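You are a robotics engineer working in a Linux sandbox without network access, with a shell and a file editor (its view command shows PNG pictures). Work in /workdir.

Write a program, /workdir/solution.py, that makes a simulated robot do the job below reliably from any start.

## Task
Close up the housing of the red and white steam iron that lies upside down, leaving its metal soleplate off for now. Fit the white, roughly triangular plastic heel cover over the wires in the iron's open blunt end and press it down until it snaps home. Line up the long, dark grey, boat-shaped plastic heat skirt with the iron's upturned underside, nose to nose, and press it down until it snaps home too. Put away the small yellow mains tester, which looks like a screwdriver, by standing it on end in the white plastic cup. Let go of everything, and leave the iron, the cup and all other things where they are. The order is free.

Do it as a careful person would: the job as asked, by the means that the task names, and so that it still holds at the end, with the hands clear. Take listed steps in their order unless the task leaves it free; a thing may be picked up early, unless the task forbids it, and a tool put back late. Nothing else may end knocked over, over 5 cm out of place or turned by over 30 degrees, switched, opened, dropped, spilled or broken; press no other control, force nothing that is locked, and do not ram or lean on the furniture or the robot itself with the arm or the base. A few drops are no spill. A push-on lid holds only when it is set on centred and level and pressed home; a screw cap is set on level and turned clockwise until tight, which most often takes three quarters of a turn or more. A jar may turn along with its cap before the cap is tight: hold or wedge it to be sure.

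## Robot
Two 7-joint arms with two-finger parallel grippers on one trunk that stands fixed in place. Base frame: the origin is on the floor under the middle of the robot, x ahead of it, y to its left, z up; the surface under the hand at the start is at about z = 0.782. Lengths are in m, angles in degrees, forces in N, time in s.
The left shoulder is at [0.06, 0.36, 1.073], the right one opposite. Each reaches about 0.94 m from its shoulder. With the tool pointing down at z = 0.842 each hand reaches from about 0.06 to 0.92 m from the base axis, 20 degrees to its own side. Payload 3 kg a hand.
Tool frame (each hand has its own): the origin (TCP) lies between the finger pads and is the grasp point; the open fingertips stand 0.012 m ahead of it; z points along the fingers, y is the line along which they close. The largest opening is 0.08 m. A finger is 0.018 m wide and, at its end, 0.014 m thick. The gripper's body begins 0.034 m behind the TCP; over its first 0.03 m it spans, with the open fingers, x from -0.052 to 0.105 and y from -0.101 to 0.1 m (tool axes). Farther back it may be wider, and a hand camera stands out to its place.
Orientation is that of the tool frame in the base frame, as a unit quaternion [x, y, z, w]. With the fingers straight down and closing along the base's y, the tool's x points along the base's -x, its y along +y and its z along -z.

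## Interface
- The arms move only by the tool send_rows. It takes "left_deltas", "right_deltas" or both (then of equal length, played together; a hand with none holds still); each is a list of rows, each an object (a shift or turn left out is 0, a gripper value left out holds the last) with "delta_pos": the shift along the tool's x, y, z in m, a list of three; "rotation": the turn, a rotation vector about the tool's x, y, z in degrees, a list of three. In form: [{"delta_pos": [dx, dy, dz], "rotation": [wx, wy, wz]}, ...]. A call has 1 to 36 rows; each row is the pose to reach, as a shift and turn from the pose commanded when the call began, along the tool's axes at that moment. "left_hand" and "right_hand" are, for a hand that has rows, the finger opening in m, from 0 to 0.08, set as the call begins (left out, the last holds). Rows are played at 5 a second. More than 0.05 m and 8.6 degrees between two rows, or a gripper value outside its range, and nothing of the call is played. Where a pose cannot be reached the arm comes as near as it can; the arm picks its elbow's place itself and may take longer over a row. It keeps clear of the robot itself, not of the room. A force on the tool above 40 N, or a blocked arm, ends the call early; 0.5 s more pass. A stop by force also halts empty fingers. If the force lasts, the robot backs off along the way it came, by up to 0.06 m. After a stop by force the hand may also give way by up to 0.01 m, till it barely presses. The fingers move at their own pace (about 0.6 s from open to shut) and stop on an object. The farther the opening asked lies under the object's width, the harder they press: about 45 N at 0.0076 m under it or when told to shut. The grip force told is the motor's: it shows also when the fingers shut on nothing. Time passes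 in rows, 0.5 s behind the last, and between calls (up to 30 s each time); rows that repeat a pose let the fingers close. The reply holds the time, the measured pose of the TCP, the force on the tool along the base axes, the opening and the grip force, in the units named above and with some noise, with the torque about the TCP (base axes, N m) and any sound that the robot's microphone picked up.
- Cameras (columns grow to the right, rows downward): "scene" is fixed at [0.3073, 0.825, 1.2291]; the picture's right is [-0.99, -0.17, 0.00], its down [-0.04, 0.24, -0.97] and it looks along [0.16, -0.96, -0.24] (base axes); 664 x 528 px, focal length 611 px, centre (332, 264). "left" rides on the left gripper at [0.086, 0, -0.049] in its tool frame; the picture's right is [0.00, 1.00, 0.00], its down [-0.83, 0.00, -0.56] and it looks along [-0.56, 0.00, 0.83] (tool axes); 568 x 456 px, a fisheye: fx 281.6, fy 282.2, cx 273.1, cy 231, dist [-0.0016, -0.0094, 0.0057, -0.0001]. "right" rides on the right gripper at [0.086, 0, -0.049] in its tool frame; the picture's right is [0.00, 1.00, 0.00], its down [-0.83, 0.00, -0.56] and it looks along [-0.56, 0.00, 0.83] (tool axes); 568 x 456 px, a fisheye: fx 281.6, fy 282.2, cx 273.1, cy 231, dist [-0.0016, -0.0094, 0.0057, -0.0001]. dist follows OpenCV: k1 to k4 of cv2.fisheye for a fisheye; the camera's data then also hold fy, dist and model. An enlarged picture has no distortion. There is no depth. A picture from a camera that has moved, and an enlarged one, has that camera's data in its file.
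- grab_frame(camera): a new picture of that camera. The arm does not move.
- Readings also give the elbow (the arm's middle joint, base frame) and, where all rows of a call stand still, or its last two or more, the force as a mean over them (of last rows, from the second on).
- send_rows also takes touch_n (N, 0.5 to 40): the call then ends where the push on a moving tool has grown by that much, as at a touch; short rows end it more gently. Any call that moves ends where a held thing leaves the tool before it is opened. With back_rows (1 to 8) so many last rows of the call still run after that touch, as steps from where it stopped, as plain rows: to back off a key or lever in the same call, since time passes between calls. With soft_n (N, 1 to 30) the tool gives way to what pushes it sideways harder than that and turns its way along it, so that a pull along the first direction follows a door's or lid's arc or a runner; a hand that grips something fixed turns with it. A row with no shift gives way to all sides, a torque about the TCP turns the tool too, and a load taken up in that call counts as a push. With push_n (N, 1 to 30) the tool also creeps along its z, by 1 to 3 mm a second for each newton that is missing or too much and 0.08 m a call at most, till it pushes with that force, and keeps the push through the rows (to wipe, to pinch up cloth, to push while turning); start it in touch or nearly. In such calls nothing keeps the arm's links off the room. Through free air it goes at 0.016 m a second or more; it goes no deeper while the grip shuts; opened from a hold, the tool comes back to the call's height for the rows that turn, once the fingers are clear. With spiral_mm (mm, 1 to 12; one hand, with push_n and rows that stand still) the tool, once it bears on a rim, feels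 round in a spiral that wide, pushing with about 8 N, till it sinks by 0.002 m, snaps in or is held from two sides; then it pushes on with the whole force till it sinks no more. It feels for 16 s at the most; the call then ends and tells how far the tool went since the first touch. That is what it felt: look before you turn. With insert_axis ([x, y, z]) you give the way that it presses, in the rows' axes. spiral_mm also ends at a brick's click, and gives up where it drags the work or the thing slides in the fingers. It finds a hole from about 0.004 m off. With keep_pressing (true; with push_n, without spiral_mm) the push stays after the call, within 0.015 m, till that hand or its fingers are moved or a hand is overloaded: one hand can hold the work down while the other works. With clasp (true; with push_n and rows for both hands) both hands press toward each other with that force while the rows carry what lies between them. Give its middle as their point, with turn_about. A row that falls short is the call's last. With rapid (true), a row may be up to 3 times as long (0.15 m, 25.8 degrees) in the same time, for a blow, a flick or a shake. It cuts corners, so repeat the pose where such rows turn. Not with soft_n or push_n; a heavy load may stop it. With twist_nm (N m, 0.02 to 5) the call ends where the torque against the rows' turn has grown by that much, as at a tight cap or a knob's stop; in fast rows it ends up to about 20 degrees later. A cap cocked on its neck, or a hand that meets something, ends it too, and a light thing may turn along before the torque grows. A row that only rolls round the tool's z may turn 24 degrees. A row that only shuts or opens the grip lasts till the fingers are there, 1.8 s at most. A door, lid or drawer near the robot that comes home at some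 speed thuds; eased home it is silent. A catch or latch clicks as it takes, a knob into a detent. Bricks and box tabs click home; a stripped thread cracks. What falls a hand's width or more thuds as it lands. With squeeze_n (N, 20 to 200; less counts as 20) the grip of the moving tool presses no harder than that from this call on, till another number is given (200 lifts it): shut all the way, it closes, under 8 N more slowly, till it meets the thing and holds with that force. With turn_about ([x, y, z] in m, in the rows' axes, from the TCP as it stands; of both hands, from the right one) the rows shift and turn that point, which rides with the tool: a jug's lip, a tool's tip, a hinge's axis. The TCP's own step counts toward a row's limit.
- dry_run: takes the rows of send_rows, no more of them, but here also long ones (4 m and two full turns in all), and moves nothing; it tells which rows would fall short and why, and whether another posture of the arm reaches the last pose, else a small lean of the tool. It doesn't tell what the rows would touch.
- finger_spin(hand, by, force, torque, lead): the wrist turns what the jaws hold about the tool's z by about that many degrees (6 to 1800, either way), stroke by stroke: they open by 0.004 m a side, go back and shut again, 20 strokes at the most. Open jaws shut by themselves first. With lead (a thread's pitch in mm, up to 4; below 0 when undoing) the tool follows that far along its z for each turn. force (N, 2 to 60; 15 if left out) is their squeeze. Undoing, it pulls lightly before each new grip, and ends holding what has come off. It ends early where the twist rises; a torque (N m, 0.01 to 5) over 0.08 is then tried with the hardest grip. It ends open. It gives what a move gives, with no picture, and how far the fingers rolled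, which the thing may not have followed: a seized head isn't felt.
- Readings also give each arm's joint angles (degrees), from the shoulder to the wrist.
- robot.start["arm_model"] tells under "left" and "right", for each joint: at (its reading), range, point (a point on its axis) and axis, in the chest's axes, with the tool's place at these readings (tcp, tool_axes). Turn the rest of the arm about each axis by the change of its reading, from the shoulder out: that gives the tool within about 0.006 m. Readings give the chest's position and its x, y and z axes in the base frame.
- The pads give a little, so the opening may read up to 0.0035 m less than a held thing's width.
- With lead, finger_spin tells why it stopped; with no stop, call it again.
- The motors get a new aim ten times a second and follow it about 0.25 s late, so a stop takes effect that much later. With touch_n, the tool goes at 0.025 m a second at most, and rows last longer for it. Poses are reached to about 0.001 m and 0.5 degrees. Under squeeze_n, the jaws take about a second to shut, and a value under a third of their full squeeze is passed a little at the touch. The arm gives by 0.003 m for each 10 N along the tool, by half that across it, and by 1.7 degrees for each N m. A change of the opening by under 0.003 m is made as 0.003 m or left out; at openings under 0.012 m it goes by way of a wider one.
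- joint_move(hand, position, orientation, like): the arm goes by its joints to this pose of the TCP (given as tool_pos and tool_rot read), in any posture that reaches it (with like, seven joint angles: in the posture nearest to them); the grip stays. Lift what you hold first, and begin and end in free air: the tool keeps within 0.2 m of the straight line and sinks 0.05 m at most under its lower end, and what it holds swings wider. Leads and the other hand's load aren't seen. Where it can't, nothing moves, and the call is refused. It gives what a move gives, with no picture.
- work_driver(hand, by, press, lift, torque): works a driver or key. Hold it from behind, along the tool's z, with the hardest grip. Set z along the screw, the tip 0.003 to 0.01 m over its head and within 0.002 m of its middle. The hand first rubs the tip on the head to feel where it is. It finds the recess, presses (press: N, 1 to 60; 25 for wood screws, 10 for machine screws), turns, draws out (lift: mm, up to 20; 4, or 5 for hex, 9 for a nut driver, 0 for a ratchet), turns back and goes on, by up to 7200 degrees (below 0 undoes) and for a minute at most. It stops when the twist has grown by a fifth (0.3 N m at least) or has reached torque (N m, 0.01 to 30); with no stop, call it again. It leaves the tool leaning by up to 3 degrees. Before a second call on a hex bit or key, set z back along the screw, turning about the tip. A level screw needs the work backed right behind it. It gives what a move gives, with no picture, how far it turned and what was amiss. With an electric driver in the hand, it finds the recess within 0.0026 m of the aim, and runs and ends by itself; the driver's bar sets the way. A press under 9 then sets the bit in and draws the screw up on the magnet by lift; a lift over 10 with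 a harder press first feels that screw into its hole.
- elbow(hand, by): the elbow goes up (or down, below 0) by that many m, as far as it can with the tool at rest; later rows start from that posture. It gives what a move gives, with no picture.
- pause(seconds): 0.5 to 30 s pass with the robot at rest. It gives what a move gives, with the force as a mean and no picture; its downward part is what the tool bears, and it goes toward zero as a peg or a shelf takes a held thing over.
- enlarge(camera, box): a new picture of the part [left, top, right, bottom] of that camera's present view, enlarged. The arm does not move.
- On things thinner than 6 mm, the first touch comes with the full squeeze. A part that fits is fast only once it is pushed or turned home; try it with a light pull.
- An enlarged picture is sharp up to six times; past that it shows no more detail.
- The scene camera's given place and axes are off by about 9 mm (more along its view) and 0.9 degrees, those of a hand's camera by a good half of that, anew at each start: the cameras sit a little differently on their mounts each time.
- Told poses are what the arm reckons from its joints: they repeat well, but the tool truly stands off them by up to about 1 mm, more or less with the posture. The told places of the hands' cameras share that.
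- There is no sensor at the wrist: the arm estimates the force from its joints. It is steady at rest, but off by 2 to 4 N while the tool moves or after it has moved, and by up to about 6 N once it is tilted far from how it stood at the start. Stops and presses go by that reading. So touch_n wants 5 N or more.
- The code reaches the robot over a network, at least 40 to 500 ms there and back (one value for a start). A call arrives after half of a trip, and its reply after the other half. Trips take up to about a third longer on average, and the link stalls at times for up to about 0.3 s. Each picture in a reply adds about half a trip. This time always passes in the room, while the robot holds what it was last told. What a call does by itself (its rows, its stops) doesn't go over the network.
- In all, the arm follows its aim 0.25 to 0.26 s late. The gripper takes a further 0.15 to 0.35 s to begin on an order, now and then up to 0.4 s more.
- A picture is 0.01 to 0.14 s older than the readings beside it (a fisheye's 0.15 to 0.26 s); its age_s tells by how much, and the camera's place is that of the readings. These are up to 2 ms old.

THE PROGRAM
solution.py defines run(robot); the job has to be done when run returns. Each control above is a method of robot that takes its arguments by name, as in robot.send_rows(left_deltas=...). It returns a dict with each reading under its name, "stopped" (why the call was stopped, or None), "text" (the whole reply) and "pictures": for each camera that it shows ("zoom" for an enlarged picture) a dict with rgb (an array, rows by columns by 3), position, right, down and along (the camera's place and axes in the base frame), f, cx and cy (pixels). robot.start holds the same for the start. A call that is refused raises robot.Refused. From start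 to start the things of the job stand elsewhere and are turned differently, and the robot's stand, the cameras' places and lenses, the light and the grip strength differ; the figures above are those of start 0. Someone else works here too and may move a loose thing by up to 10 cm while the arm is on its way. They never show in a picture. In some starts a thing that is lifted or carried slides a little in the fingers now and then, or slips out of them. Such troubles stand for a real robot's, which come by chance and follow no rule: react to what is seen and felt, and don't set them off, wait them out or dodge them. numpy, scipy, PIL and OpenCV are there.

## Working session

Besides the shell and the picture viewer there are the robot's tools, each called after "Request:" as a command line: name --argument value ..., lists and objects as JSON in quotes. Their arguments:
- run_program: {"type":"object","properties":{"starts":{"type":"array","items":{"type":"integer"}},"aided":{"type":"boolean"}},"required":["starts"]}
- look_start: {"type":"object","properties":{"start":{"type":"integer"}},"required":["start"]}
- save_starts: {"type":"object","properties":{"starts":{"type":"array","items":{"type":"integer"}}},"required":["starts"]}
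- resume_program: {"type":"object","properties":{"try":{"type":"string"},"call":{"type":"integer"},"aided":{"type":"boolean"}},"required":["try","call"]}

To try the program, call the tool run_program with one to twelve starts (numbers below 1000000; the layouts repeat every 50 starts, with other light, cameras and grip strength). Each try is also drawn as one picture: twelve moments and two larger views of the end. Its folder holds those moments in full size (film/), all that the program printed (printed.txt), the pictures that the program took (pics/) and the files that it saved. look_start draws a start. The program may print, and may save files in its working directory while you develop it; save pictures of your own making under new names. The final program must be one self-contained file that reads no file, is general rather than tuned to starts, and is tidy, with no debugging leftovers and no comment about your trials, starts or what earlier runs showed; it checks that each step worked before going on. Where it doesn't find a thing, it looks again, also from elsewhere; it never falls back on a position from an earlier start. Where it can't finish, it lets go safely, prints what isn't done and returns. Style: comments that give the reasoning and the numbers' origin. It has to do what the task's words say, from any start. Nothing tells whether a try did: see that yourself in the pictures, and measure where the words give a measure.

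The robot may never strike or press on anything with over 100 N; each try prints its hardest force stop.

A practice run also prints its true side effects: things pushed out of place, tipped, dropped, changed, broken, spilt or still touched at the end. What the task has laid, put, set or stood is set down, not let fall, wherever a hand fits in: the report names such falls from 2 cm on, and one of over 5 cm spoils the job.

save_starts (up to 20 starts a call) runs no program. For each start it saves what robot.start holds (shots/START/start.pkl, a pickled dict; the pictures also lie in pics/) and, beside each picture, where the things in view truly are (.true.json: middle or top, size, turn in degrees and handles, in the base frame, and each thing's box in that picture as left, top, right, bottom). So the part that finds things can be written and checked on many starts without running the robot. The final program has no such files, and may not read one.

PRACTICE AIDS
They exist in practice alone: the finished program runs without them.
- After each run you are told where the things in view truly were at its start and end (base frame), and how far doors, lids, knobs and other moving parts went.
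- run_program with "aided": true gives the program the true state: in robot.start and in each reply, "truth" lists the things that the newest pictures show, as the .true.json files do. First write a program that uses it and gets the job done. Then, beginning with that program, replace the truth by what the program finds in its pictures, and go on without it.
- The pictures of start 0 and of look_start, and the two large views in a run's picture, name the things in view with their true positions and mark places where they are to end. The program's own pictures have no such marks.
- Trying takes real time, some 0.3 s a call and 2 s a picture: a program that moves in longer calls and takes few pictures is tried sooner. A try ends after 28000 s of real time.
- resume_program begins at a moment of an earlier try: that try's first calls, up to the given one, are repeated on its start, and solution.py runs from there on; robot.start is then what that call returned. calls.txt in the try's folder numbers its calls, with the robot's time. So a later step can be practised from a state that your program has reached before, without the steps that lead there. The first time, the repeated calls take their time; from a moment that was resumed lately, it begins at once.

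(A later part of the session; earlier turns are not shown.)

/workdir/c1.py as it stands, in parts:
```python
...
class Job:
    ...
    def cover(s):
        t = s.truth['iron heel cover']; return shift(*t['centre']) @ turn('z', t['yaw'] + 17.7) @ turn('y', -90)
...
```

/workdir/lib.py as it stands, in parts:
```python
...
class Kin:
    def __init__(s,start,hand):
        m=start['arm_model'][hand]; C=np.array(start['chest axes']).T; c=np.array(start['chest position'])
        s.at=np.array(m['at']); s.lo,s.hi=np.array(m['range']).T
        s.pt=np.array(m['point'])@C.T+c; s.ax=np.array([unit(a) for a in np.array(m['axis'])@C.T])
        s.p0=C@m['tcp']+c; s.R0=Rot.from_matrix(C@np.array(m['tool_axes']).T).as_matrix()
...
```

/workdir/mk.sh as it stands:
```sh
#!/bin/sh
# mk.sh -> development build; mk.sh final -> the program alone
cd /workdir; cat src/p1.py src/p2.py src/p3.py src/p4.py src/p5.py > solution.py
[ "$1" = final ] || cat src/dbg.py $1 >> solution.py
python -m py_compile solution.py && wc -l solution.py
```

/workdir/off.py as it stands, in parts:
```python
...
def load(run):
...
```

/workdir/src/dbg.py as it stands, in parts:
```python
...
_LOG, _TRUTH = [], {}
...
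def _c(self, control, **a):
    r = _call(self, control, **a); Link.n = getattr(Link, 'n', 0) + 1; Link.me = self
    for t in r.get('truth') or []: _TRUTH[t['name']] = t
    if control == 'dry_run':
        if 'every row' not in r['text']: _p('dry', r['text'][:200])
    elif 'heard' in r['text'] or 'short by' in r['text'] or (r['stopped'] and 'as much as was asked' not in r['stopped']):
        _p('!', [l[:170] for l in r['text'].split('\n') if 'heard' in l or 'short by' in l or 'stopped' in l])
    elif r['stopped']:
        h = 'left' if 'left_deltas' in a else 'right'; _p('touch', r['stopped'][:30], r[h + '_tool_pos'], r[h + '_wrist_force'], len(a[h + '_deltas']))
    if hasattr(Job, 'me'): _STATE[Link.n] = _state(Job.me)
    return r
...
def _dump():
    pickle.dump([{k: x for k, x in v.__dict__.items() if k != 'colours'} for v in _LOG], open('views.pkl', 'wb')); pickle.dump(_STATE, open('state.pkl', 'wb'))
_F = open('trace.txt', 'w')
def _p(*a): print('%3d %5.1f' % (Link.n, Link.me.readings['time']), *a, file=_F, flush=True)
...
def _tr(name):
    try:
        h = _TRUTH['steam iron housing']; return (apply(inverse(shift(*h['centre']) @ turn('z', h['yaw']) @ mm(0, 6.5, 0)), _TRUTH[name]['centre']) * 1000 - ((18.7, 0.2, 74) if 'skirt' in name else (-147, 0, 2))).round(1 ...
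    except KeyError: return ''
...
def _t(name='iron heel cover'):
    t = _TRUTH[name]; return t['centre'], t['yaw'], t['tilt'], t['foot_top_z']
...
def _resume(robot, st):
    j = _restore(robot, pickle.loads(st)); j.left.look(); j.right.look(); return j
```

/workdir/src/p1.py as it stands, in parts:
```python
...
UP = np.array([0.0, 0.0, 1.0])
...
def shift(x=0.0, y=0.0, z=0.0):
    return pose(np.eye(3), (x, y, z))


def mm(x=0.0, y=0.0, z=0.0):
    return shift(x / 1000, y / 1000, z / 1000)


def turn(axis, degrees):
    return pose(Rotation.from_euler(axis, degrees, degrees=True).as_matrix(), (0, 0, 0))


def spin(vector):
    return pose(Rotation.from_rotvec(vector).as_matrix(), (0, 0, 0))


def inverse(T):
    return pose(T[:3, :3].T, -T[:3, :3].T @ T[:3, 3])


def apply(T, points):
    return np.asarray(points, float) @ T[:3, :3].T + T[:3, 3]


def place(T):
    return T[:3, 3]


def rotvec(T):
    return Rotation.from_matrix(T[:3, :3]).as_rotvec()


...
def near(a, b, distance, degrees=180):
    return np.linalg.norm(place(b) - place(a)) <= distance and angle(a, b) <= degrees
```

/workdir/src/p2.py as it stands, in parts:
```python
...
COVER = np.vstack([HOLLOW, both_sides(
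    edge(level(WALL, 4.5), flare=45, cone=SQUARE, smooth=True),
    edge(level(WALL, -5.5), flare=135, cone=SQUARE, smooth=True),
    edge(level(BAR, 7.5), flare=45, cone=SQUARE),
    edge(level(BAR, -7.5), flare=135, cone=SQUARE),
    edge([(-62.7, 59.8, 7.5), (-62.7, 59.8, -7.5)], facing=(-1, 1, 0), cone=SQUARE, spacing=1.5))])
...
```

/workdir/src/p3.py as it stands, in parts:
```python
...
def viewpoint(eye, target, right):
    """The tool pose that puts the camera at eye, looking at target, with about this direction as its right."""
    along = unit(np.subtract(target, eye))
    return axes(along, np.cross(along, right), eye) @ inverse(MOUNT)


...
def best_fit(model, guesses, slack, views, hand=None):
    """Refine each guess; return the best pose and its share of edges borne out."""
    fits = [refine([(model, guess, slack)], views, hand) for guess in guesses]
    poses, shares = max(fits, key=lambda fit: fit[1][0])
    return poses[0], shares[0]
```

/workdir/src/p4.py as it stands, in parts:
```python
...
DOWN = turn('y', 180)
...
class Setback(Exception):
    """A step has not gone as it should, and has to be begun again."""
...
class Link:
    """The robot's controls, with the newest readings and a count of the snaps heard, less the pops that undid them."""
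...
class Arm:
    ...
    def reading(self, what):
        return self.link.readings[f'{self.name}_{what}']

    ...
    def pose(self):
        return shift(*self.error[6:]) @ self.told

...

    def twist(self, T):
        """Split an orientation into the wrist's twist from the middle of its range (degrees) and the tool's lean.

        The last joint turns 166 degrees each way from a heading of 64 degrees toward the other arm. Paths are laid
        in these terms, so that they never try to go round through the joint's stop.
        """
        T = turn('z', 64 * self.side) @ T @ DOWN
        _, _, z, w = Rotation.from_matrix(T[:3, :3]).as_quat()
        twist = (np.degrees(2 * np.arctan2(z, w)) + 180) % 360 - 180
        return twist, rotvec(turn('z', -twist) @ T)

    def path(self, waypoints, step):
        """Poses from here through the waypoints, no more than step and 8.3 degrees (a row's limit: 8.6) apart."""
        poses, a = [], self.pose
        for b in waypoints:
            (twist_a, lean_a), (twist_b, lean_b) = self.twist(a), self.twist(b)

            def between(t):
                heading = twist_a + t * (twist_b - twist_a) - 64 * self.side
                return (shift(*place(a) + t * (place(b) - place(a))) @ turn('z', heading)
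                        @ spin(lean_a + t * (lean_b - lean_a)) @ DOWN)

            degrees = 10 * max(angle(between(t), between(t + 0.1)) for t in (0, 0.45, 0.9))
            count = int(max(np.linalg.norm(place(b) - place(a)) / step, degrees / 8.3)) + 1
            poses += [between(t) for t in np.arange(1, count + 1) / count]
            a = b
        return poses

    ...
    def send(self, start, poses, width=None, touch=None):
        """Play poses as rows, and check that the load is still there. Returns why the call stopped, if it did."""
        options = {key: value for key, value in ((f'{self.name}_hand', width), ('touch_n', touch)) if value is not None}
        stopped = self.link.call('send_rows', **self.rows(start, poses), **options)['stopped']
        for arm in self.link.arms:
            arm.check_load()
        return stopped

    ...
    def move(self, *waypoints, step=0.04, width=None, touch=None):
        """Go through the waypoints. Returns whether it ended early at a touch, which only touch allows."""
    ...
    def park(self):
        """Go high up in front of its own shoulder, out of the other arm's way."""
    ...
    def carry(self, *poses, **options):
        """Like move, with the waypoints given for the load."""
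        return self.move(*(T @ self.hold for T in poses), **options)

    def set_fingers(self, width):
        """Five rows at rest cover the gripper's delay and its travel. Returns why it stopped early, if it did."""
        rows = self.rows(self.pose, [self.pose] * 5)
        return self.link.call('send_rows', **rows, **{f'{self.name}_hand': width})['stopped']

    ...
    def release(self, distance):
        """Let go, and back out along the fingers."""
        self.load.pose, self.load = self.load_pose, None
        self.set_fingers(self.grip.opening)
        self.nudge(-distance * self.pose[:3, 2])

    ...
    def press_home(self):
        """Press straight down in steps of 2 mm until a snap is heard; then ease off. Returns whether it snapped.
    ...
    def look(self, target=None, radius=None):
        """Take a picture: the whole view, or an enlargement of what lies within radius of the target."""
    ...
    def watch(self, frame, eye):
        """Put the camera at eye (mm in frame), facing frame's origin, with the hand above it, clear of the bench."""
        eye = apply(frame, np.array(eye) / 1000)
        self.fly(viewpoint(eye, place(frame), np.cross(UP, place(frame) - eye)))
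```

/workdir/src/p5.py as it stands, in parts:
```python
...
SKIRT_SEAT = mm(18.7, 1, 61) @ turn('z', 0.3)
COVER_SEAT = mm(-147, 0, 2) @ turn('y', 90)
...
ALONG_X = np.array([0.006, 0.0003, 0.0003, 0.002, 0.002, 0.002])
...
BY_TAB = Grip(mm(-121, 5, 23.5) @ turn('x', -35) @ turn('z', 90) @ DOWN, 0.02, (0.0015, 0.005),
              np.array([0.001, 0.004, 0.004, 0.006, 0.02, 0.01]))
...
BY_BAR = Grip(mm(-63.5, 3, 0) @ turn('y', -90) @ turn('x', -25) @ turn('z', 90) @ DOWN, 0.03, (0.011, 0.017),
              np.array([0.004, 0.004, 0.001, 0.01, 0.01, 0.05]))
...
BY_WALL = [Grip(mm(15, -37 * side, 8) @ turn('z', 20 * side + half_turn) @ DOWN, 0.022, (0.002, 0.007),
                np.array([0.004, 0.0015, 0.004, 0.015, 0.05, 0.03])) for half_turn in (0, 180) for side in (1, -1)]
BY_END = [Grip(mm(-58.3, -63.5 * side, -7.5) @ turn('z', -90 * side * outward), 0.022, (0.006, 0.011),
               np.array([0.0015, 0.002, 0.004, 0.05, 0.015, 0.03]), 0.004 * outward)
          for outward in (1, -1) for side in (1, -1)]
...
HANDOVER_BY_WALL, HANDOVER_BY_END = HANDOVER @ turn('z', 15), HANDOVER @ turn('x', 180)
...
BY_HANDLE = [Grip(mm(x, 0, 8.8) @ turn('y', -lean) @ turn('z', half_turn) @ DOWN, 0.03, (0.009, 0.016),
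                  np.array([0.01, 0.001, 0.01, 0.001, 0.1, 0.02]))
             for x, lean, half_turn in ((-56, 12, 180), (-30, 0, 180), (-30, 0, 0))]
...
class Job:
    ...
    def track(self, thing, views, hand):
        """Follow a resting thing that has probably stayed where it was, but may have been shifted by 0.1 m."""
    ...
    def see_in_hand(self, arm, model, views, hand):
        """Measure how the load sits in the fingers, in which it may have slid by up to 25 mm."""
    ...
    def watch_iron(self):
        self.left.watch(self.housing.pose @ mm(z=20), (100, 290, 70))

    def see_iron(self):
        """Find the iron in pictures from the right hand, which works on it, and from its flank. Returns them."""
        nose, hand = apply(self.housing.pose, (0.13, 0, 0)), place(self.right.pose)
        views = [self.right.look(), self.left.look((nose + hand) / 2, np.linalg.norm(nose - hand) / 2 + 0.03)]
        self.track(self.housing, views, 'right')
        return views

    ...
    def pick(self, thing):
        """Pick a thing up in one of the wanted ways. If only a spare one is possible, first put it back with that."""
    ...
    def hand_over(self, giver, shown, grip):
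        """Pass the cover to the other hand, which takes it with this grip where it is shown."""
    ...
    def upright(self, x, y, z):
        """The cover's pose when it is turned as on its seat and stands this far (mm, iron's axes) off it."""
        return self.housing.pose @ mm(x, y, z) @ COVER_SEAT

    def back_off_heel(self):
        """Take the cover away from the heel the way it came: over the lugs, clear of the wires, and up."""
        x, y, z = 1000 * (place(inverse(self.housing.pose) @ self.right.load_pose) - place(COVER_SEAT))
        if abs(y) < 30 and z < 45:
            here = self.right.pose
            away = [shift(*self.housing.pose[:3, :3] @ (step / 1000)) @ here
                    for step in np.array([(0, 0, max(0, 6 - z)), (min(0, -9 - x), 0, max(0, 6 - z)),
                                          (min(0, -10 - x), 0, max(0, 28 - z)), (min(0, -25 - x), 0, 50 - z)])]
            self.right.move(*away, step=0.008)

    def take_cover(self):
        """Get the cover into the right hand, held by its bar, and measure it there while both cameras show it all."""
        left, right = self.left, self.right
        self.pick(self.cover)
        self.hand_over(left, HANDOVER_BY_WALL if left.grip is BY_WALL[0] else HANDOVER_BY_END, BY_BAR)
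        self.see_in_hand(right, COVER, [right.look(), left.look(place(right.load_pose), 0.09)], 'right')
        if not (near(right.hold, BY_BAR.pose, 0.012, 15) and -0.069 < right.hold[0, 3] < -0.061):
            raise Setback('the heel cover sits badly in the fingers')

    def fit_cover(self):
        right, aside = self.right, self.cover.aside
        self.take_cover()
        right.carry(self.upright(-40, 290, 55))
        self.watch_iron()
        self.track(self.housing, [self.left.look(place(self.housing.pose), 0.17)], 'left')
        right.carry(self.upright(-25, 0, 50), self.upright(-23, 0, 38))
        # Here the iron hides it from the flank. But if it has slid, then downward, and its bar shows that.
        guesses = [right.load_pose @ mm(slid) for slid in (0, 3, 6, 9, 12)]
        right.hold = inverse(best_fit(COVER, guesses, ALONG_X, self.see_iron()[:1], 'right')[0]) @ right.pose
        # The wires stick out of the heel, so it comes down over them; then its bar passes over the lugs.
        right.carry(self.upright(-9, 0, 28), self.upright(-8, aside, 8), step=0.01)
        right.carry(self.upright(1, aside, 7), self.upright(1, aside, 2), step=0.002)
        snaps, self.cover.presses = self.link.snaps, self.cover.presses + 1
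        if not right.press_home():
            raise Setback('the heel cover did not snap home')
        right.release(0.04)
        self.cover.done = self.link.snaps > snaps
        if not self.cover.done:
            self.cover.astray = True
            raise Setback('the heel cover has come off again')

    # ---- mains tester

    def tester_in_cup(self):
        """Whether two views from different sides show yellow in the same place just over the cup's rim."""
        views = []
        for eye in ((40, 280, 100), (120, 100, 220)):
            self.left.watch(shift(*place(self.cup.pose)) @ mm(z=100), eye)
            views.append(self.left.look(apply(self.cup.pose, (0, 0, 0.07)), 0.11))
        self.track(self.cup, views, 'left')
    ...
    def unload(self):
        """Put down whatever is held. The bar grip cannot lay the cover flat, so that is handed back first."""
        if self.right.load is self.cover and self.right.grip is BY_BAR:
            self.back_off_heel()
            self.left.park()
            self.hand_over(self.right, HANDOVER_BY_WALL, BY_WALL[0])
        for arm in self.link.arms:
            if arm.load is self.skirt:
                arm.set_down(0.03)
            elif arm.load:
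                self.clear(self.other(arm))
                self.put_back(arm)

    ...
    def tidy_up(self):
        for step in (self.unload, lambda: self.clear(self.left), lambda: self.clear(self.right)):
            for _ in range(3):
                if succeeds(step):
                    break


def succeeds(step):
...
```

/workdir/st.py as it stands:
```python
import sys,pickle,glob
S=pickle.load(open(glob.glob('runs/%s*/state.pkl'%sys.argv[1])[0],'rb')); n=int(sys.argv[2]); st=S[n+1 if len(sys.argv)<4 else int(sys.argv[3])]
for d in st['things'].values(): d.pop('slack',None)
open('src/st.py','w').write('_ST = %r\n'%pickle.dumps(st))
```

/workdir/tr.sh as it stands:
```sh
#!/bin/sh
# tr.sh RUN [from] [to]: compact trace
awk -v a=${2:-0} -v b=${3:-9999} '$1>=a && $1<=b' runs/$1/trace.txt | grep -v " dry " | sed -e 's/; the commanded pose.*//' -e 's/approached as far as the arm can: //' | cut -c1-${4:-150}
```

```bash
cd /workdir && python - <<'E'
import pickle,glob
s=pickle.load(open(glob.glob('shots/*/start.pkl')[0],'rb'))
for h in ('left','right'):
    m=s['arm_model'][h]
    print(h,[ (j['range']) for j in m['joints']] if 'joints' in m else m)
s=open('src/dbg.py').read()
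s=s.replace("    if hasattr(Job, 'me'): _STATE","""    if control in ('send_rows', 'joint_move'):
        h = a.get('hand') or ('left' if 'left_deltas' in a else 'right'); print(Link.n, h, np.round(r[h + '_joint angles']).astype(int), np.array(r[h + '_tool_pos']) * 1000, r[h + '_wrist_force'], r[h + '_width'], [f.name for f in traceback.extract_stack()[-6:-1]], file=_J, flush=True)
    if hasattr(Job, 'me'): _STATE""")
s=s.replace("_F = open('trace.txt', 'w')","_F = open('trace.txt', 'w'); _J = open('joints.txt', 'w')")
open('src/dbg.py','w').write(s)
E
python st.py 037_start4 94 95
cat > src/x4.py <<'E'
def run(robot):
  try:
    j = _resume(robot, _ST); left, right = j.left, j.right
    _p(left.load, left.reading('joint angles'), right.reading('joint angles'))
    j.hand_over(left, HANDOVER_BY_WALL, BY_BAR)
    j.see_in_hand(right, COVER, [right.look(), left.look(place(right.load_pose), 0.09)], 'right')
    right.carry(j.upright(-40, 290, 55))
    succeeds(j.watch_iron)
    j.tidy_up()
  finally: _dump()
E
./mk.sh "src/st.py src/x4.py"
```

```text
left {'at': [11.98, -17.57, 9.03, 125.75, 2.95, 71.58, 19.76], 'range': [[-164.0, 164.0], [-99.0, 99.0], [-164.0, 164.0], [6.0, 174.0], [-164.0, 164.0], [-33.0, 179.0], [-209.0, 119.0]], 'point': [[0.06, 0.36, 0.0], [0.06, 0.36, 0.0], [-0.0333, 0.3798, 0.3013], [0.04, 0.351, 0.3259], [0.4062, 0.2156, 0.2831], [0.4062, 0.2156, 0.2831], [0.4891, 0.1858, 0.1761]], 'axis': [[0.0, 0.0, -1.0], [0.2075, 0.9782, 0.0], [0.2953, -0.0626, -0.9534], [0.3513, 0.9351, 0.0474], [-0.8936, 0.3197, 0.3151], [0.3364, 0.9417, -0.0014], [-0.0004, 0.0017, 1.0]], 'slides': [False, False, False, False, False, False, False], 'tcp': [0.4892, 0.1857, 0.0761], 'tool_axes': [[-1.0, -0.0017, -0.0004], [-0.0017, 1.0, -0.0017], [0.0004, -0.0017, -1.0]]}
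right {'at': [2.29, -25.83, 4.46, 135.92, 2.06, 69.84, 5.61], 'range': [[-164.0, 164.0], [-99.0, 99.0], [-164.0, 164.0], [6.0, 174.0], [-164.0, 164.0], [-33.0, 179.0], [-209.0, 119.0]], 'point': [[0.06, -0.36, 0.0], [0.06, -0.36, 0.0], [-0.0776, -0.3655, 0.2844], [-0.0038, -0.3561, 0.3203], [0.3829, -0.3152, 0.2654], [0.3829, -0.3152, 0.2654], [0.4705, -0.3067, 0.1584]], 'axis': [[0.0, 0.0, 1.0], [-0.04, 0.9992, 0.0], [-0.4353, -0.0174, 0.9001], [-0.1098, 0.9934, -0.0339], [0.9343, 0.0915, -0.3445], [-0.0976, 0.9952, -0.0002], [0.0002, -0.0002, -1.0]], 'slides': [False, False, False, False, False, False, False], 'tcp': [0.4705, -0.3067, 0.0584], 'tool_axes': [[-1.0, 0.0002, -0.0002], [0.0002, 1.0, -0.0002], [0.0002, -0.0002, -1.0]]}
1306 solution.py
```

Request:
resume_program --try "037_start4" --call 94 --aided true

```text
start 4: the program ran to its end; ended at 283 s after 18 calls; force stops 0; side effects: none; picture: runs/038_start4/film.png
truly, at the start (base frame, m): steam iron housing middle [0.951, -0.066, 0.867], turned 66.0 degrees; yellow mains tester middle [0.536, -0.13, 0.788], turned -90.0 degrees; plastic cup middle [0.347, -0.049, 0.83], turned 26.0 degrees; iron heel cover middle [0.591, 0.099, 0.789], turned -56.0 degrees; iron soleplate middle [0.763, -0.135, 0.815], turned 147.0 degrees; black rag middle [0.726, -0.425, 0.799], its own corners [[0.712, -0.26, 0.785], [0.636, -0.575, 0.785], [0.756, -0.574, 0.785], [0.829, -0.282, 0.809]], 56% lying open; red steam seal middle [0.783, 0.062, 0.809], turned -90.0 degrees; bit case lid middle [0.829, 0.1, 0.819], turned to -0.0 degrees (shut 0.0, open 165.0); large fibre router front antenna middle [0.864, 0.371, 0.838], turned to 4.4 degrees (shut 4.0, open 95.0); screwdriver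 bit case middle [0.826, 0.108, 0.81], turned -63.0 degrees; iron heat skirt middle [0.932, -0.034, 0.941], turned 57.0 degrees
truly, at the end (base frame, m): steam iron housing middle [0.951, -0.066, 0.867], turned 66.0 degrees; yellow mains tester middle [0.345, -0.057, 0.843], turned 68.0 degrees; plastic cup middle [0.347, -0.049, 0.83], turned 26.0 degrees; black rag middle [0.726, -0.425, 0.799], its own corners [[0.712, -0.26, 0.785], [0.636, -0.575, 0.785], [0.756, -0.574, 0.785], [0.829, -0.282, 0.809]], 56% lying open; fan motor shaft middle [0.839, -0.644, 0.913], turned to -0.0 degrees (shut 0.0, open 360.0); large fibre router front antenna middle [0.864, 0.371, 0.838], turned to 4.4 degrees (shut 4.0, open 95.0); small screw middle [0.826, -0.327, 0.809], turned -140.0 degrees; steel spring clip middle [0.843, -0.41, 0.808], turned -148.0 degrees
truly, parts that move: bit case lid turns from 0 (shut) to 165 (open) degrees: -0 at the start, -0 to -0 on the way, -0 at the end; large fibre router front antenna turns from 4 (shut) to 95 (open) degrees: 4.4 at the start, 4.4 to 4.4 on the way, 4.4 at the end; fan motor shaft turns from 0 (shut) to 360 (open) degrees: -0 at the start, -0 to -0 on the way, -0 at the end; large fibre router back antenna turns from 18 (shut) to 95 (open) degrees: 17.7 at the start, 17.7 to 17.7 on the way, 17.7 at the end; round modem antenna turns from 85 (shut) to 95 (open) degrees: 85.1 at the start, 85.1 to 85.1 on the way, 85.1 at the end; pliers handle turns from 0 (shut) to 32 (open) degrees: 0 at the start, 0 to 0 on the way, 0 at the end; old switch rocker turns from -9 (shut) to 9 (open) degrees: -9 at the start, -9 to -9 on the way, -9 at the end; brass terminal screw turns from 0 (shut) to 1080 (open) degrees: 360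 at the start, 360 to 360 on the way, 360 at the end
Setback: the left arm fell short of its goal.
Setback: the heel cover slipped out of the right hand.
```

```bash
cd /workdir && ./tr.sh 038_start4; cut -c1-190 runs/038_start4/joints.txt
```

```text
  2 238.2 <<run_path>.Thing object at 0x7f54a67ffd90> [10.4, 35.3, 19.1, 115.1, -21.0, 32.4, 26.6] [-54.8, -16.9, 43.0, 120.1, 12.1, 72.8, -80.5]
  6 250.3 see_in_hand left heel cover [ 1.4 -0.2 -7.4  1.1  1.4  0.3] [0.5]
  8 257.0 close_on right heel cover 0.0147 [1]
 12 261.5 see_in_hand right heel cover [ 0.3  1.1  0.4 -0.6 -0.8  0.5] [0.55]
 14 268.7 ! ['left hand out of reach, row 12 (row 12: the arm is stretched; short by 0.007 m and 7.0 degrees)']
 14 268.7 SETBACK the left arm fell short of its goal
 16 276.9 ! ['stopped in row 13 (right hand): the held thing left the tool
 16 276.9 SETBACK the heel cover slipped out of the right hand
3 left [ -8  36  26 110  65  64  78] [595.1  46.5 900.1] [2.1, 3.4, 0.3] 0.0037 ['convey', '_ca', 'carry', 'move', 'send']
4 right [ -24    0   59  127    9   31 -135] [ 542.7   -9.3 1062.1] [0.1, -1.5, 1.3] 0.03 ['run', 'hand_over', 'fly', 'move', 'send']
7 right [ -11   19   46  123  -20   24 -114] [567.   10.3 973.6] [0.2, -1.3, 0.5] 0.03 ['<module>', 'run', 'hand_over', 'move', 'send']
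8 right [ -11   19   46  123  -20   24 -114] [567.   10.5 973.8] [0.4, 0.8, 1.8] 0.0147 ['run', 'hand_over', 'g', 'close_on', 'set_fingers']
9 left [ -8  37  26 110  65  64  78] [595.3  46.1 900. ] [3.0, 2.8, 1.6] 0.0217 ['<module>', 'run', 'hand_over', 'release', 'set_fingers']
10 left [-16  32  21 107  59  76  81] [625.  154.9 942.6] [0.5, 2.5, 2.1] 0.0217 ['run', 'hand_over', 'release', 'nudge', 'send']
13 right [ -4  11  33 123 -43  41 -95] [ 602.9 -109.7  988.9] [1.6, 0.2, 2.5] 0.0145 ['run', '_ca', 'carry', 'move', 'send']
14 left [  8  59  19  28   4 124  85] [ 679.3  131.6 1060.2] [0.3, 0.6, -2.4] 0.0217 ['watch_iron', 'watch', 'fly', 'move', 'send']
15 left [-18 -12  10 120   2  72 -73] [ 551.1  419.1 1152.2] [-0.4, -0.3, 0.3] 0.0217 ['unload', 'park', 'fly', 'move', 'send']
16 right [ -12   20   48  123  -24   24 -110] [568.1  16.2 978.5] [1.4, -0.6, 0.1] 0.0 ['convey', '_ca', 'carry', 'move', 'send']
17 right [ -18   15   54  124  -18   26 -115] [ 560.3    8.1 1006.5] [0.8, 0.2, 0.6] 0.0 ['succeeds', '<lambda>', 'clear', 'nudge', 'send']
18 right [-52 -16  41 120  11  73 -80] [ 550.2 -419.6 1149.3] [0.5, 0.2, 1.3] 0.0 ['clear', 'park', 'fly', 'move', 'send']
```

```bash
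cd /workdir && cat > /tmp/tw.py <<'E'
for f in '12345': exec(open('src/p%s.py'%f).read())
np.set_printoptions(suppress=True,precision=2)
class A(Arm):
    def __init__(s,side): s.side=side
L,R=A(1),A(-1)
H=mm(951,-66,867)@turn('z',66)
def show(n,a,T):
    t,l=a.twist(T); print('%-22s'%n,round(t),'lean',round(np.degrees(np.linalg.norm(l))),'z',T[:3,2],'p',place(T))
show('L handover wall',L,HANDOVER_BY_WALL@BY_WALL[0].pose)
show('L handover end',L,HANDOVER_BY_END@BY_END[0].pose)
show('L pick',L,mm(590,99,789)@turn('z',-38)@BY_WALL[0].pose)
eye=apply(H@mm(z=20),np.array([100,290,70])/1000); show('L watch',L,viewpoint(eye,place(H@mm(z=20)),np.cross(UP,place(H@mm(z=20))-eye)))
show('R handover wall',R,HANDOVER_BY_WALL@BY_BAR.pose)
show('R handover end',R,HANDOVER_BY_END@BY_BAR.pose)
show('R seat',R,H@COVER_SEAT@BY_BAR.pose)
show('R tab',R,H@SKIRT_SEAT@BY_TAB.pose)
show('R tester pick',R,mm(536,-130,788)@turn('z',180)@BY_HANDLE[0].pose)
show('R tester up',R,shift(.35,-.05,.9)@turn('z',-30)@turn('y',90)@mm(-66)@BY_HANDLE[0].pose)
E
python /tmp/tw.py
```

```text
L handover wall        174 lean 70 z [-0.24 -0.91 -0.34] p [0.59 0.05 0.9 ]
L handover end         49 lean 70 z [-0.24 -0.91 -0.34] p [0.5  0.04 0.98]
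L pick                 46 lean 0 z [ 0. -0. -1.] p [0.58 0.06 0.8 ]
L watch                21 lean 43 z [ 0.5  -0.46 -0.73] p [0.8  0.08 0.98]
R handover wall        99 lean 22 z [ 0.25  0.28 -0.93] p [0.57 0.02 0.98]
R handover end         -75 lean 32 z [-0.33  0.41 -0.85] p [0.56 0.02 0.98]
R seat                 92 lean 25 z [ 0.39 -0.17 -0.91] p [ 0.89 -0.2   0.93]
R tab                  92 lean 35 z [ 0.53 -0.23 -0.82] p [ 0.9  -0.16  0.95]
R tester pick          -64 lean 12 z [-0.21  0.   -0.98] p [ 0.59 -0.13  0.8 ]
R tester up            86 lean 78 z [-0.85  0.49 -0.21] p [ 0.36 -0.05  1.02]
```

```bash
cd /workdir && python - <<'E'
s=open('src/p4.py').read()
old=s[s.index("    def twist(self, T):"):s.index("            degrees = 10 * max")]
new='''    def twist(self, T):
        """Split an orientation into the wrist's twist from the middle of its range (degrees) and the tool's lean.

        The last joint turns 166 degrees each way from a heading of 64 degrees toward the other arm; a hand that
        leans toward that arm gets further round. Paths are laid in these terms, so that they never try to go round
        through the joint's stop.
        """
        _, _, z, w = Rotation.from_matrix((T @ DOWN)[:3, :3]).as_quat()
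        heading, least = np.degrees(2 * np.arctan2(z, w)), 20 * self.side - 180
        return (heading + 64 * self.side - least) % 360 + least, rotvec(T @ DOWN @ turn('z', -heading))

    def path(self, waypoints, step):
        """Poses from here through the waypoints, no more than step and 8.3 degrees (a row's limit: 8.6) apart."""
        poses, a = [], self.pose
        for b in waypoints:
            (twist_a, lean_a), (twist_b, lean_b) = self.twist(a), self.twist(b)

            def between(t):
                return (shift(*place(a) + t * (place(b) - place(a))) @ spin(lean_a + t * (lean_b - lean_a))
                        @ turn('z', twist_a + t * (twist_b - twist_a) - 64 * self.side) @ DOWN)

'''
open('src/p4.py','w').write(s.replace(old,new))
E
python /tmp/tw.py | head -4
python st.py 037_start18 113 113
cat > src/x4.py <<'E'
def run(robot):
  try:
    j = _resume(robot, _ST); left, right = j.left, j.right
    def show(tag):
        left.look(place(right.load_pose), 0.09)
        h = _TRUTH['steam iron housing']
        _p(tag, 'tool', place(inverse(j.housing.pose @ COVER_SEAT @ BY_BAR.pose) @ right.pose) * 1000, 'dz', round((right.pose[2,3] - (j.housing.pose @ COVER_SEAT @ BY_BAR.pose)[2,3])*1000,1), 'F', np.array(right.reading('wrist_force')) @ j.housing.pose[:3,:3], right.reading('width'), 'cover', _tr('iron heel cover'), _t()[1:3], h['centre'], h['yaw'], h['tilt'])
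    show('start')
    for k in range(18):
        right.send(right.pose, [mm(z=-2) @ right.pose] * 2); show(k)
        if j.link.snaps or right.reading('wrist_force')[2] > 34: break
  finally: _dump()
E
./mk.sh "src/st.py src/x4.py"
```

```text
L handover wall        174 lean 70 z [-0.24 -0.91 -0.34] p [0.59 0.05 0.9 ]
L handover end         49 lean 70 z [-0.24 -0.91 -0.34] p [0.5  0.04 0.98]
L pick                 46 lean 0 z [ 0. -0. -1.] p [0.58 0.06 0.8 ]
L watch                21 lean 43 z [ 0.5  -0.46 -0.73] p [0.8  0.08 0.98]
1307 solution.py
```

Request:
resume_program --try "037_start18" --call 113 --aided true

```text
start 18: the program ran to its end; ended at 279 s after 33 calls; force stops 0; side effects: heel cover is still touched; picture: runs/039_start18/film.png
truly, at the start (base frame, m): steam iron housing middle [0.901, -0.116, 0.867], turned 66.0 degrees; yellow mains tester middle [0.486, -0.18, 0.788], turned -90.0 degrees; plastic cup middle [0.325, -0.035, 0.83], turned 12.0 degrees; iron heel cover middle [0.541, 0.049, 0.789], turned -56.0 degrees; bit case lid middle [0.779, 0.05, 0.819], turned to -0.0 degrees (shut 0.0, open 165.0); red steam seal middle [0.733, 0.012, 0.809], turned -90.0 degrees; screwdriver bit case middle [0.776, 0.058, 0.81], turned -63.0 degrees; large fibre router front antenna middle [0.814, 0.321, 0.838], turned to 4.4 degrees (shut 4.0, open 95.0); large fibre router middle [0.885, 0.246, 0.831], turned -40.0 degrees; black rag middle [0.676, -0.475, 0.799], its own corners [[0.662, -0.31, 0.785], [0.586, -0.625, 0.785], [0.706, -0.624, 0.785], [0.779, -0.332, 0.809]], 56% lying open; iron soleplate middle [0.713, -0.185, 0.815], turned 147.0 degrees
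truly, at the end (base frame, m): steam iron housing middle [0.903, -0.114, 0.867], turned 64.0 degrees; yellow mains tester middle [0.328, -0.055, 0.848], turned 61.0 degrees; plastic cup middle [0.325, -0.035, 0.83], turned 12.0 degrees; iron heel cover middle [0.837, -0.245, 0.869], turned 64.0 degrees; skirt's neutral contact middle [0.848, -0.166, 0.933], slid to -0.0 (shut 0.0, open 0.002); skirt's live contact middle [0.884, -0.183, 0.933], slid to -0.0 (shut 0.0, open 0.002); brass terminal screw middle [0.789, -0.21, 0.823], turned to 360.0 degrees (shut 0.0, open 1080.0); long red screwdriver middle [0.783, -0.289, 0.816], turned -87.0 degrees; steel terminal screw middle [0.767, -0.243, 0.823], turned to 0.0 degrees (shut 0.0, open 1080.0); iron thermostat dial middle [0.886, -0.133, 0.868], turned to 0.0 degrees (shut 0.0, open 240.0); iron heat skirt middle [0.905, -0.094, 0.941], turned 64.0 degrees; green screwdriver middle [0.851, -0.325, 0.821], turned -80.0 degrees; bit case lid middle [0.779, 0.05, 0.819], turned to -0.0 degrees (shut 0.0, open 165.0); iron soleplate middle [0.713, -0.185, 0.815], turned 147.0 degrees; red steam seal middle [0.733, 0.012, 0.809], turned -90.0 degrees; size six star driver bit middle [0.787, 0.049, 0.813], turned -63.0 degrees
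truly, parts that move: bit case lid turns from 0 (shut) to 165 (open) degrees: -0 at the start, -0 to -0 on the way, -0 at the end; large fibre router front antenna turns from 4 (shut) to 95 (open) degrees: 4.4 at the start, 4.4 to 4.4 on the way, 4.4 at the end; fan motor shaft turns from 0 (shut) to 360 (open) degrees: -0 at the start, -0 to -0 on the way, -0 at the end; pliers handle turns from 0 (shut) to 32 (open) degrees: 0 at the start, 0 to 0 on the way, 0 at the end; large fibre router back antenna turns from 18 (shut) to 95 (open) degrees: 17.7 at the start, 17.7 to 17.7 on the way, 17.7 at the end; round modem antenna turns from 85 (shut) to 95 (open) degrees: 85.1 at the start, 85.1 to 85.1 on the way, 85.1 at the end; old switch rocker turns from -9 (shut) to 9 (open) degrees: -9 at the start, -9 to -9 on the way, -9 at the end; brass terminal screw turns from 0 (shut) to 1080 (open) degrees: 360 at the start, 360 to 360 on the way, 360 at the end
```

```bash
cd /workdir && ./tr.sh 039_start18 0 999 200
```

```text
  3 258.7 start tool [ 4.69 -2.21 -9.36] dz 10.5 F [-2.16  1.09 -0.81] 0.014 cover [ 0.8 -3.3  5. ] (64.0, 1) [0.903, -0.114, 0.867] 64.0 0
  5 260.6 0 tool [ 3.83 -2.   -7.56] dz 8.5 F [-1.13  1.24 -0.2 ] 0.014 cover [ 0.8 -3.3  2. ] (64.0, 1) [0.903, -0.114, 0.867] 64.0 0
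  7 261.9 1 tool [ 3.28 -2.05 -6.16] dz 7.0 F [-0.25  2.42  1.4 ] 0.014 cover [ 0.8 -3.3  1. ] (64.0, 1) [0.903, -0.114, 0.867] 64.0 0
  9 263.2 2 tool [ 3.23 -2.05 -6.07] dz 6.9 F [-0.94  2.66  5.3 ] 0.014 cover [ 0.8 -3.3  1. ] (64.0, 0) [0.903, -0.114, 0.867] 64.0 0
 11 264.5 3 tool [ 2.95 -2.15 -6.09] dz 6.8 F [-2.43  2.51  6.99] 0.014 cover [-0.1 -3.7  1. ] (64.0, 0) [0.903, -0.114, 0.867] 64.0 0
 13 265.8 4 tool [ 2.91 -2.15 -6.  ] dz 6.7 F [-3.22  3.47 10.39] 0.014 cover [-0.1 -3.7  1. ] (64.0, 0) [0.903, -0.114, 0.867] 64.0 0
 15 267.1 5 tool [ 2.87 -2.15 -5.91] dz 6.6 F [-3.55  3.65 13.49] 0.014 cover [-0.1 -3.7  1. ] (64.0, 0) [0.903, -0.114, 0.867] 64.0 0
 17 268.4 6 tool [ 2.61 -2.11 -5.59] dz 6.2 F [-4.16  4.47 15.59] 0.014 cover [-0.1 -3.7  0. ] (64.0, 1) [0.903, -0.114, 0.867] 64.0 0
 19 269.7 7 tool [ 2.49 -2.42 -4.87] dz 5.5 F [-4.09  4.06 17.09] 0.014 cover [-0.1 -3.7  0. ] (64.0, 0) [0.903, -0.114, 0.867] 64.0 0
 21 271.0 8 tool [ 2.41 -2.38 -4.91] dz 5.5 F [-2.42  2.08 20.09] 0.014 cover [-0.1 -3.7  0. ] (64.0, 0) [0.903, -0.114, 0.867] 64.0 0
 23 272.3 9 tool [ 2.41 -2.38 -4.91] dz 5.5 F [-3.7   1.49 22.68] 0.014 cover [-0.1 -3.7  0. ] (64.0, 0) [0.903, -0.114, 0.867] 64.0 0
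 25 273.6 10 tool [ 2.49 -2.42 -4.87] dz 5.5 F [-4.59  2.18 25.58] 0.014 cover [-0.1 -3.7  0. ] (64.0, 0) [0.903, -0.114, 0.867] 64.0 0
 27 274.9 11 tool [ 2.49 -2.42 -4.87] dz 5.5 F [-5.3   2.95 28.38] 0.014 cover [-0.1 -3.7  0. ] (64.0, 0) [0.903, -0.114, 0.867] 64.0 0
 29 276.2 12 tool [ 2.53 -2.46 -4.75] dz 5.4 F [-5.86  2.7  30.57] 0.014 cover [-0.1 -3.7  0. ] (64.0, 0) [0.903, -0.114, 0.867] 64.0 0
 31 277.6 13 tool [ 2.57 -2.51 -4.62] dz 5.3 F [-6.92  3.53 33.97] 0.014 cover [ 0.3 -4.6  0. ] (64.0, 0) [0.903, -0.114, 0.867] 64.0 0
 33 278.9 14 tool [ 2.65 -2.55 -4.58] dz 5.3 F [-7.62  4.52 36.27] 0.014 cover [ 0.3 -4.6  0. ] (64.0, 0) [0.903, -0.114, 0.867] 64.0 0
```

```bash
cd /workdir && ./tr.sh 037_start7 26 60; echo; grep -B1 "slipped" runs/037_start[047]/trace.txt | grep -v SETBACK | grep -v '^--' | sed -e 's/; the commanded.*//' -e 's/runs.037_//' -e 's/trace.txt//' -e 's/the held thing left the tool//'| cut -c1-100; echo; ./tr.sh 037_start7 729 770; grep -c "close_on" runs/037_start[47]/trace.txt
```

```text
 26  46.5 calibrate [ -4.27   1.05   3.89   2.46   4.88 -11.04  -0.06   1.06   1.45] [ 2.39  0.52  0.09 -2.   -0.38 -3.53  0.    0.    0.  ] 0.0006299
 26  46.5 spot iron True [944.8 -61.2 866.5  66.1   1. ] [0.16, 0.62]
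 26  46.5 spot cup True [392.4 -95.7 781.6   0.9   1. ] [0.39, 0.23, 0.17, 0.28, 0.12, 0.23]
 26  46.5 spot mains tester True [ 537.8 -127.8  788.4  179.8    1. ] [0.51]
 29  83.4 track mains tester [ 537.5 -128.3  788.3  179.6    1. ] [0.54, 0.53]
 31  85.5 spot mains tester True [ 632.8 -138.   788.5 -179.4    1. ] [0.05, 0.14, 0.55]
 31  85.5 track mains tester [ 632.8 -138.   788.5 -179.4    1. ] []
 34  90.1 track mains tester [ 633.4 -136.9  788.8 -178.8    1. ] [0.52, 0.54]
 36  92.2 track mains tester [ 633.1 -137.1  788.5 -178.7    1. ] [0.71]
 37  94.9 touch stopped in row 8 (right hand): [0.6889, -0.1352, 0.8243] [-1.9, 0.8, 0.2] 18
 37  94.9 SETBACK something is in the way at the mains tester
 42 104.5 track mains tester [ 633.7 -136.4  788.4 -178.5    1. ] [0.61, 0.62, 0.63]
 44 106.6 track mains tester [ 633.7 -136.3  788.4 -178.5    1. ] [0.74]
 46 113.6 close_on right mains tester 0.0122 [11]
 50 120.8 touch stopped in row 8 (right hand): [0.5677, -0.1272, 0.7979] [-1.2, 0.6, 0.6] 8
 55 128.0 track mains tester [ 537.2 -126.9  788.4  178.9    1. ] [0.68, 0.52, 0.56]
 57 130.1 track mains tester [ 537.  -127.4  788.4  178.7    1. ] [0.56, 0.56]
 59 137.1 close_on right mains tester 0.0119 [10]

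start0/- 35  91.4 ! ['stopped in row 6 (right hand): 
start4/-108 280.4 ! ['stopped in row 13 (right hand): 
start4/-135 350.3 ! ['stopped in row 6 (left hand): 
start4/-147 379.8 ! ['stopped in row 5 (left hand): 
start4/-236 625.5 ! ['heard: thud', 'stopped in row 12 (left hand): 
start4/-354 937.0 ! ['heard: thud', 'stopped in row 6 (left hand): 
start4/-373 977.5 ! ['heard: thud', 'stopped in row 23 (left hand): 
start4/-386 1006.0 ! ['stopped in row 7 (left hand): 
start4/-398 1035.0 ! ['stopped in row 6 (left hand): 
start4/-411 1064.2 ! ['stopped in row 5 (left hand): 
start4/-559 1431.5 ! ['stopped in row 28 (left hand): 
start4/-588 1503.0 ! ['heard: thud', 'stopped in row 9 (left hand): 
start7/-402 903.7 ! ['stopped in row 6 (left hand): 
start7/-414 927.9 ! ['stopped in row 7 (left hand): 
start7/-597 1287.0 ! ['heard: thud', 'stopped in row 10 (left hand): 
start7/-733 1558.4 ! ['heard: thud', 'stopped in row 9 (right hand): 

729 1545.0 see_in_hand right heel cover [-0.3  1.1  0.4 -0.4 -0.2  0.4] [0.73]
731 1551.1 ! ['left hand out of reach, row 12 (row 12: the arm is stretched; short by 0.006 m and 4.0 degrees)']
731 1551.1 SETBACK the left arm fell short of its goal
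733 1558.4 ! ['heard: thud', 'stopped in row 9 (right hand): the held thing left the tool
733 1558.4 SETBACK the heel cover slipped out of the right hand
737 1568.2 spot heel cover True [549.8 191.5 812.6   0.2  -1. ] [0.44, 0.47, 0.13, 0.48]
740 1574.0 spot heel cover False [549.8 191.5 812.6   0.2  -1. ] [0.36, 0.4, 0.36, 0.32]
740 1574.0 SETBACK the heel cover is no longer where it was
744 1583.0 spot heel cover True [549.3 206.6 813.1   0.2  -1. ] [0.41, 0.44, 0.11, 0.45]
747 1589.1 spot heel cover False [549.3 206.6 813.1   0.2  -1. ] [0.39, 0.39, 0.39, 0.34]
747 1589.1 SETBACK the heel cover is no longer where it was
751 1598.3 spot heel cover True [549.1 208.6 812.6   0.3  -1. ] [0.39, 0.48, 0.12, 0.48]
754 1604.5 spot heel cover False [549.1 208.6 812.6   0.3  -1. ] [0.38, 0.38, 0.39, 0.39]
754 1604.5 SETBACK the heel cover is no longer where it was
758 1613.6 spot heel cover True [549.  208.7 813.2   0.3  -1. ] [0.44, 0.45, 0.12, 0.45]
761 1619.5 spot heel cover True [551.7 219.4 788.5   0.2  -1. ] [0.38, 0.38, 0.4, 0.32, 0.1, 0.41]
761 1619.5 track heel cover [551.7 219.4 788.5   0.2  -1. ] []
763 1622.4 spot heel cover False [551.7 219.4 788.5   0.2  -1. ] [0.42, 0.43, 0.29, 0.37]
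763 1622.4 SETBACK the heel cover is no longer where it was
runs/037_start4/trace.txt:45
runs/037_start7/trace.txt:47
```

View /workdir/runs/037_start7/film/11_1628s.png

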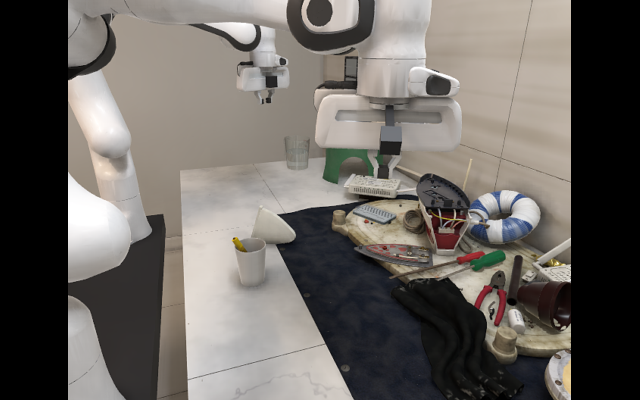

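```bash
cd /workdir && python - <<'E'
s=open('src/p5.py').read()
old=s[s.index("    def back_off_heel(self):"):s.index("    # ---- mains tester")]
new='''    def back_off_heel(self):
        """Take the cover away from the heel the way it came: over the lugs, clear of the wires, and up.

        Should it catch after all, it is let go at once, or the iron would be lifted with it.
        """
        right, snaps = self.right, self.link.snaps
        x, y, z = 1000 * (place(inverse(self.housing.pose) @ right.load_pose) - place(COVER_SEAT))
        if abs(y) < 30 and z < 45:
            here = right.pose
            for out, up in ((0, 3), (0, 7), (-9, 7), (-10, 28), (-25, 50)):
                way = self.housing.pose[:3, :3] @ (min(0, out - x), 0, max(0, up - z))
                right.move(mm(*way) @ here, step=0.008)
                if self.link.snaps > snaps:
                    return self.leave_cover()

    def leave_cover(self):
        snaps = self.link.snaps
        self.right.release(0.04)
        self.cover.done = self.link.snaps >= snaps
        if not self.cover.done:
            self.cover.astray = True
            raise Setback('the heel cover has come off again')

    def fit_cover(self):
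        left, right = self.left, self.right
        self.pick(self.cover)
        self.hand_over(left, HANDOVER_BY_WALL if left.grip is BY_WALL[0] else HANDOVER_BY_END, BY_BAR)
        # Over the mat, and already turned as on its seat, both cameras show all of it.
        station = self.upright(-40, 290, 55)
        right.carry(station)
        left.watch(shift(*place(station)) @ pose(self.housing.pose[:3, :3], (0, 0, 0)), (270, 0, 50))
        self.see_in_hand(right, COVER, [right.look(), left.look(place(station), 0.09)], 'right')
        if not (near(right.hold, BY_BAR.pose, 0.014, 15) and -0.071 < right.hold[0, 3] < -0.061):
            raise Setback('the heel cover sits badly in the fingers')
        self.watch_iron()
        self.track(self.housing, [left.look(place(self.housing.pose), 0.17)], 'left')
        right.carry(self.upright(-25, 0, 50), self.upright(-23, 0, 38))
        # Here the iron hides it from the flank. But if it has slid again, then downward, and its bar shows that.
        guesses = [right.load_pose @ mm(slid) for slid in (0, 3, 6, 9, 12)]
        right.hold = inverse(best_fit(COVER, guesses, ALONG_X, self.see_iron()[:1], 'right')[0]) @ right.pose
        # The wires stick out of the heel, so it comes down over them; then its bar passes over the lugs.
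        right.carry(self.upright(-9, 0, 28), self.upright(-8, 0, 8), step=0.01)
        right.carry(self.upright(1, 0, 7), self.upright(1, 0, 2), step=0.002)
        # It goes all the way down even when it is too far to one side to catch, so it is tried on either side too.
        snaps = self.link.snaps
        for aside in (0, 2.5, -5):
            if aside:
                right.move(mm(*aside * self.housing.pose[:3, 1]) @ mm(z=1) @ right.pose, step=0.001)
            if self.link.snaps > snaps or right.press_home():
                return self.leave_cover()
        raise Setback('the heel cover did not snap home')

'''
s=s.replace(old,new)
s=s.replace('''            self.back_off_heel()
            self.left.park()
''','''            self.back_off_heel()
        if self.right.load is self.cover and self.right.grip is BY_BAR:
            self.left.park()
''')
open('src/p5.py','w').write(s)
E
python st.py 037_start13 105 105
cat > src/x4.py <<'E'
STAGE = 0
def run(robot):
  try:
    j = _resume(robot, _ST); left, right = j.left, j.right
    station = j.upright(-40, 290, 55)
    right.carry(station)
    left.watch(shift(*place(station)) @ pose(j.housing.pose[:3, :3], (0, 0, 0)), (270, 0, 50))
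    j.see_in_hand(right, COVER, [right.look(), left.look(place(station), 0.09)], 'right')
    j.watch_iron()
    _p('at station')
    right.carry(j.upright(-32, 145, 52)); _p('mid')
    right.carry(j.upright(-28, 70, 52)); _p('mid2')
    right.carry(j.upright(-25, 0, 50), j.upright(-23, 0, 38)); _p('high')
    right.carry(j.upright(-9, 0, 28), step=0.01); _p('28')
    right.carry(j.upright(-8, 0, 8), step=0.01); _p('8')
    right.carry(j.upright(1, 0, 7), step=0.002); _p('7')
    right.set_fingers(0.03); right.move(*[right.pose] * 3); right.load = None
    right.look(); left.look(); _p('dropped', _t(), _tr('iron heel cover'))
  finally: _dump()
E
./mk.sh "src/st.py src/x4.py"
```

```text
1326 solution.py
```

Request:
resume_program --try "037_start13" --call 105 --aided true

```text
start 13: the program ran to its end; ended at 273 s after 17 calls; force stops 0; side effects: none; picture: runs/040_start13/film.png
truly, at the start (base frame, m): steam iron housing middle [0.901, -0.066, 0.867], turned 66.0 degrees; yellow mains tester middle [0.486, -0.13, 0.788], turned -90.0 degrees; plastic cup middle [0.393, -0.035, 0.83], turned 156.0 degrees; iron soleplate middle [0.713, -0.135, 0.815], turned 147.0 degrees; iron heel cover middle [0.541, 0.099, 0.789], turned -56.0 degrees; bit case lid middle [0.779, 0.1, 0.819], turned to -0.0 degrees (shut 0.0, open 165.0); red steam seal middle [0.733, 0.062, 0.809], turned -90.0 degrees; screwdriver bit case middle [0.776, 0.108, 0.81], turned -63.0 degrees; black rag middle [0.676, -0.425, 0.799], its own corners [[0.662, -0.26, 0.785], [0.586, -0.575, 0.785], [0.706, -0.574, 0.785], [0.779, -0.282, 0.809]], 56% lying open; large fibre router front antenna middle [0.814, 0.371, 0.838], turned to 4.4 degrees (shut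 4.0, open 95.0); iron heat skirt middle [0.882, -0.034, 0.941], turned 57.0 degrees; large fibre router middle [0.885, 0.296, 0.831], turned -40.0 degrees; long red screwdriver middle [0.783, -0.239, 0.816], turned -87.0 degrees; pliers handle middle [0.822, -0.364, 0.812], turned to 0.0 degrees (shut 0.0, open 32.0); steel spring clip middle [0.793, -0.41, 0.808], turned -148.0 degrees
truly, at the end (base frame, m): steam iron housing middle [0.901, -0.065, 0.867], turned 65.0 degrees; yellow mains tester middle [0.388, -0.032, 0.843], turned 82.0 degrees; plastic cup middle [0.393, -0.035, 0.83], turned 156.0 degrees; iron heel cover middle [0.833, -0.196, 0.87], turned 65.0 degrees; skirt's neutral contact middle [0.847, -0.118, 0.933], slid to -0.0 (shut 0.0, open 0.002); skirt's live contact middle [0.884, -0.135, 0.933], slid to -0.0 (shut 0.0, open 0.002); brass terminal screw middle [0.789, -0.16, 0.823], turned to 360.0 degrees (shut 0.0, open 1080.0); long red screwdriver middle [0.783, -0.239, 0.816], turned -87.0 degrees; steel terminal screw middle [0.767, -0.193, 0.823], turned to 0.0 degrees (shut 0.0, open 1080.0); iron heat skirt middle [0.903, -0.045, 0.941], turned 65.0 degrees; green screwdriver middle [0.851, -0.275, 0.821], turned -80.0 degrees; bit case lid middle [0.779, 0.1, 0.819], turned to -0.0 degrees (shut 0.0, open 165.0); iron soleplate middle [0.713, -0.135, 0.815], turned 147.0 degrees; red steam seal middle [0.733, 0.062, 0.809], turned -90.0 degrees; size five star driver bit middle [0.782, 0.109, 0.813], turned -63.0 degrees; size six star driver bit middle [0.787, 0.099, 0.813], turned -63.0 degrees
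truly, parts that move: bit case lid turns from 0 (shut) to 165 (open) degrees: -0 at the start, -0 to -0 on the way, -0 at the end; large fibre router front antenna turns from 4 (shut) to 95 (open) degrees: 4.4 at the start, 4.4 to 4.4 on the way, 4.4 at the end; pliers handle turns from 0 (shut) to 32 (open) degrees: 0 at the start, 0 to 0 on the way, 0 at the end; fan motor shaft turns from 0 (shut) to 360 (open) degrees: -0 at the start, -0 to -0 on the way, -0 at the end; large fibre router back antenna turns from 18 (shut) to 95 (open) degrees: 17.7 at the start, 17.7 to 17.7 on the way, 17.7 at the end; round modem antenna turns from 85 (shut) to 95 (open) degrees: 85.1 at the start, 85.1 to 85.1 on the way, 85.1 at the end; skirt's neutral contact slides from 0 (shut) to 2 (open) mm: -0 at the start, -0 to -0 on the way, -0 at the end; steel terminal screw turns from 0 (shut) to 1080 (open) degrees: 0 at the start, 0 to 0 on the way, 0 at the end
```

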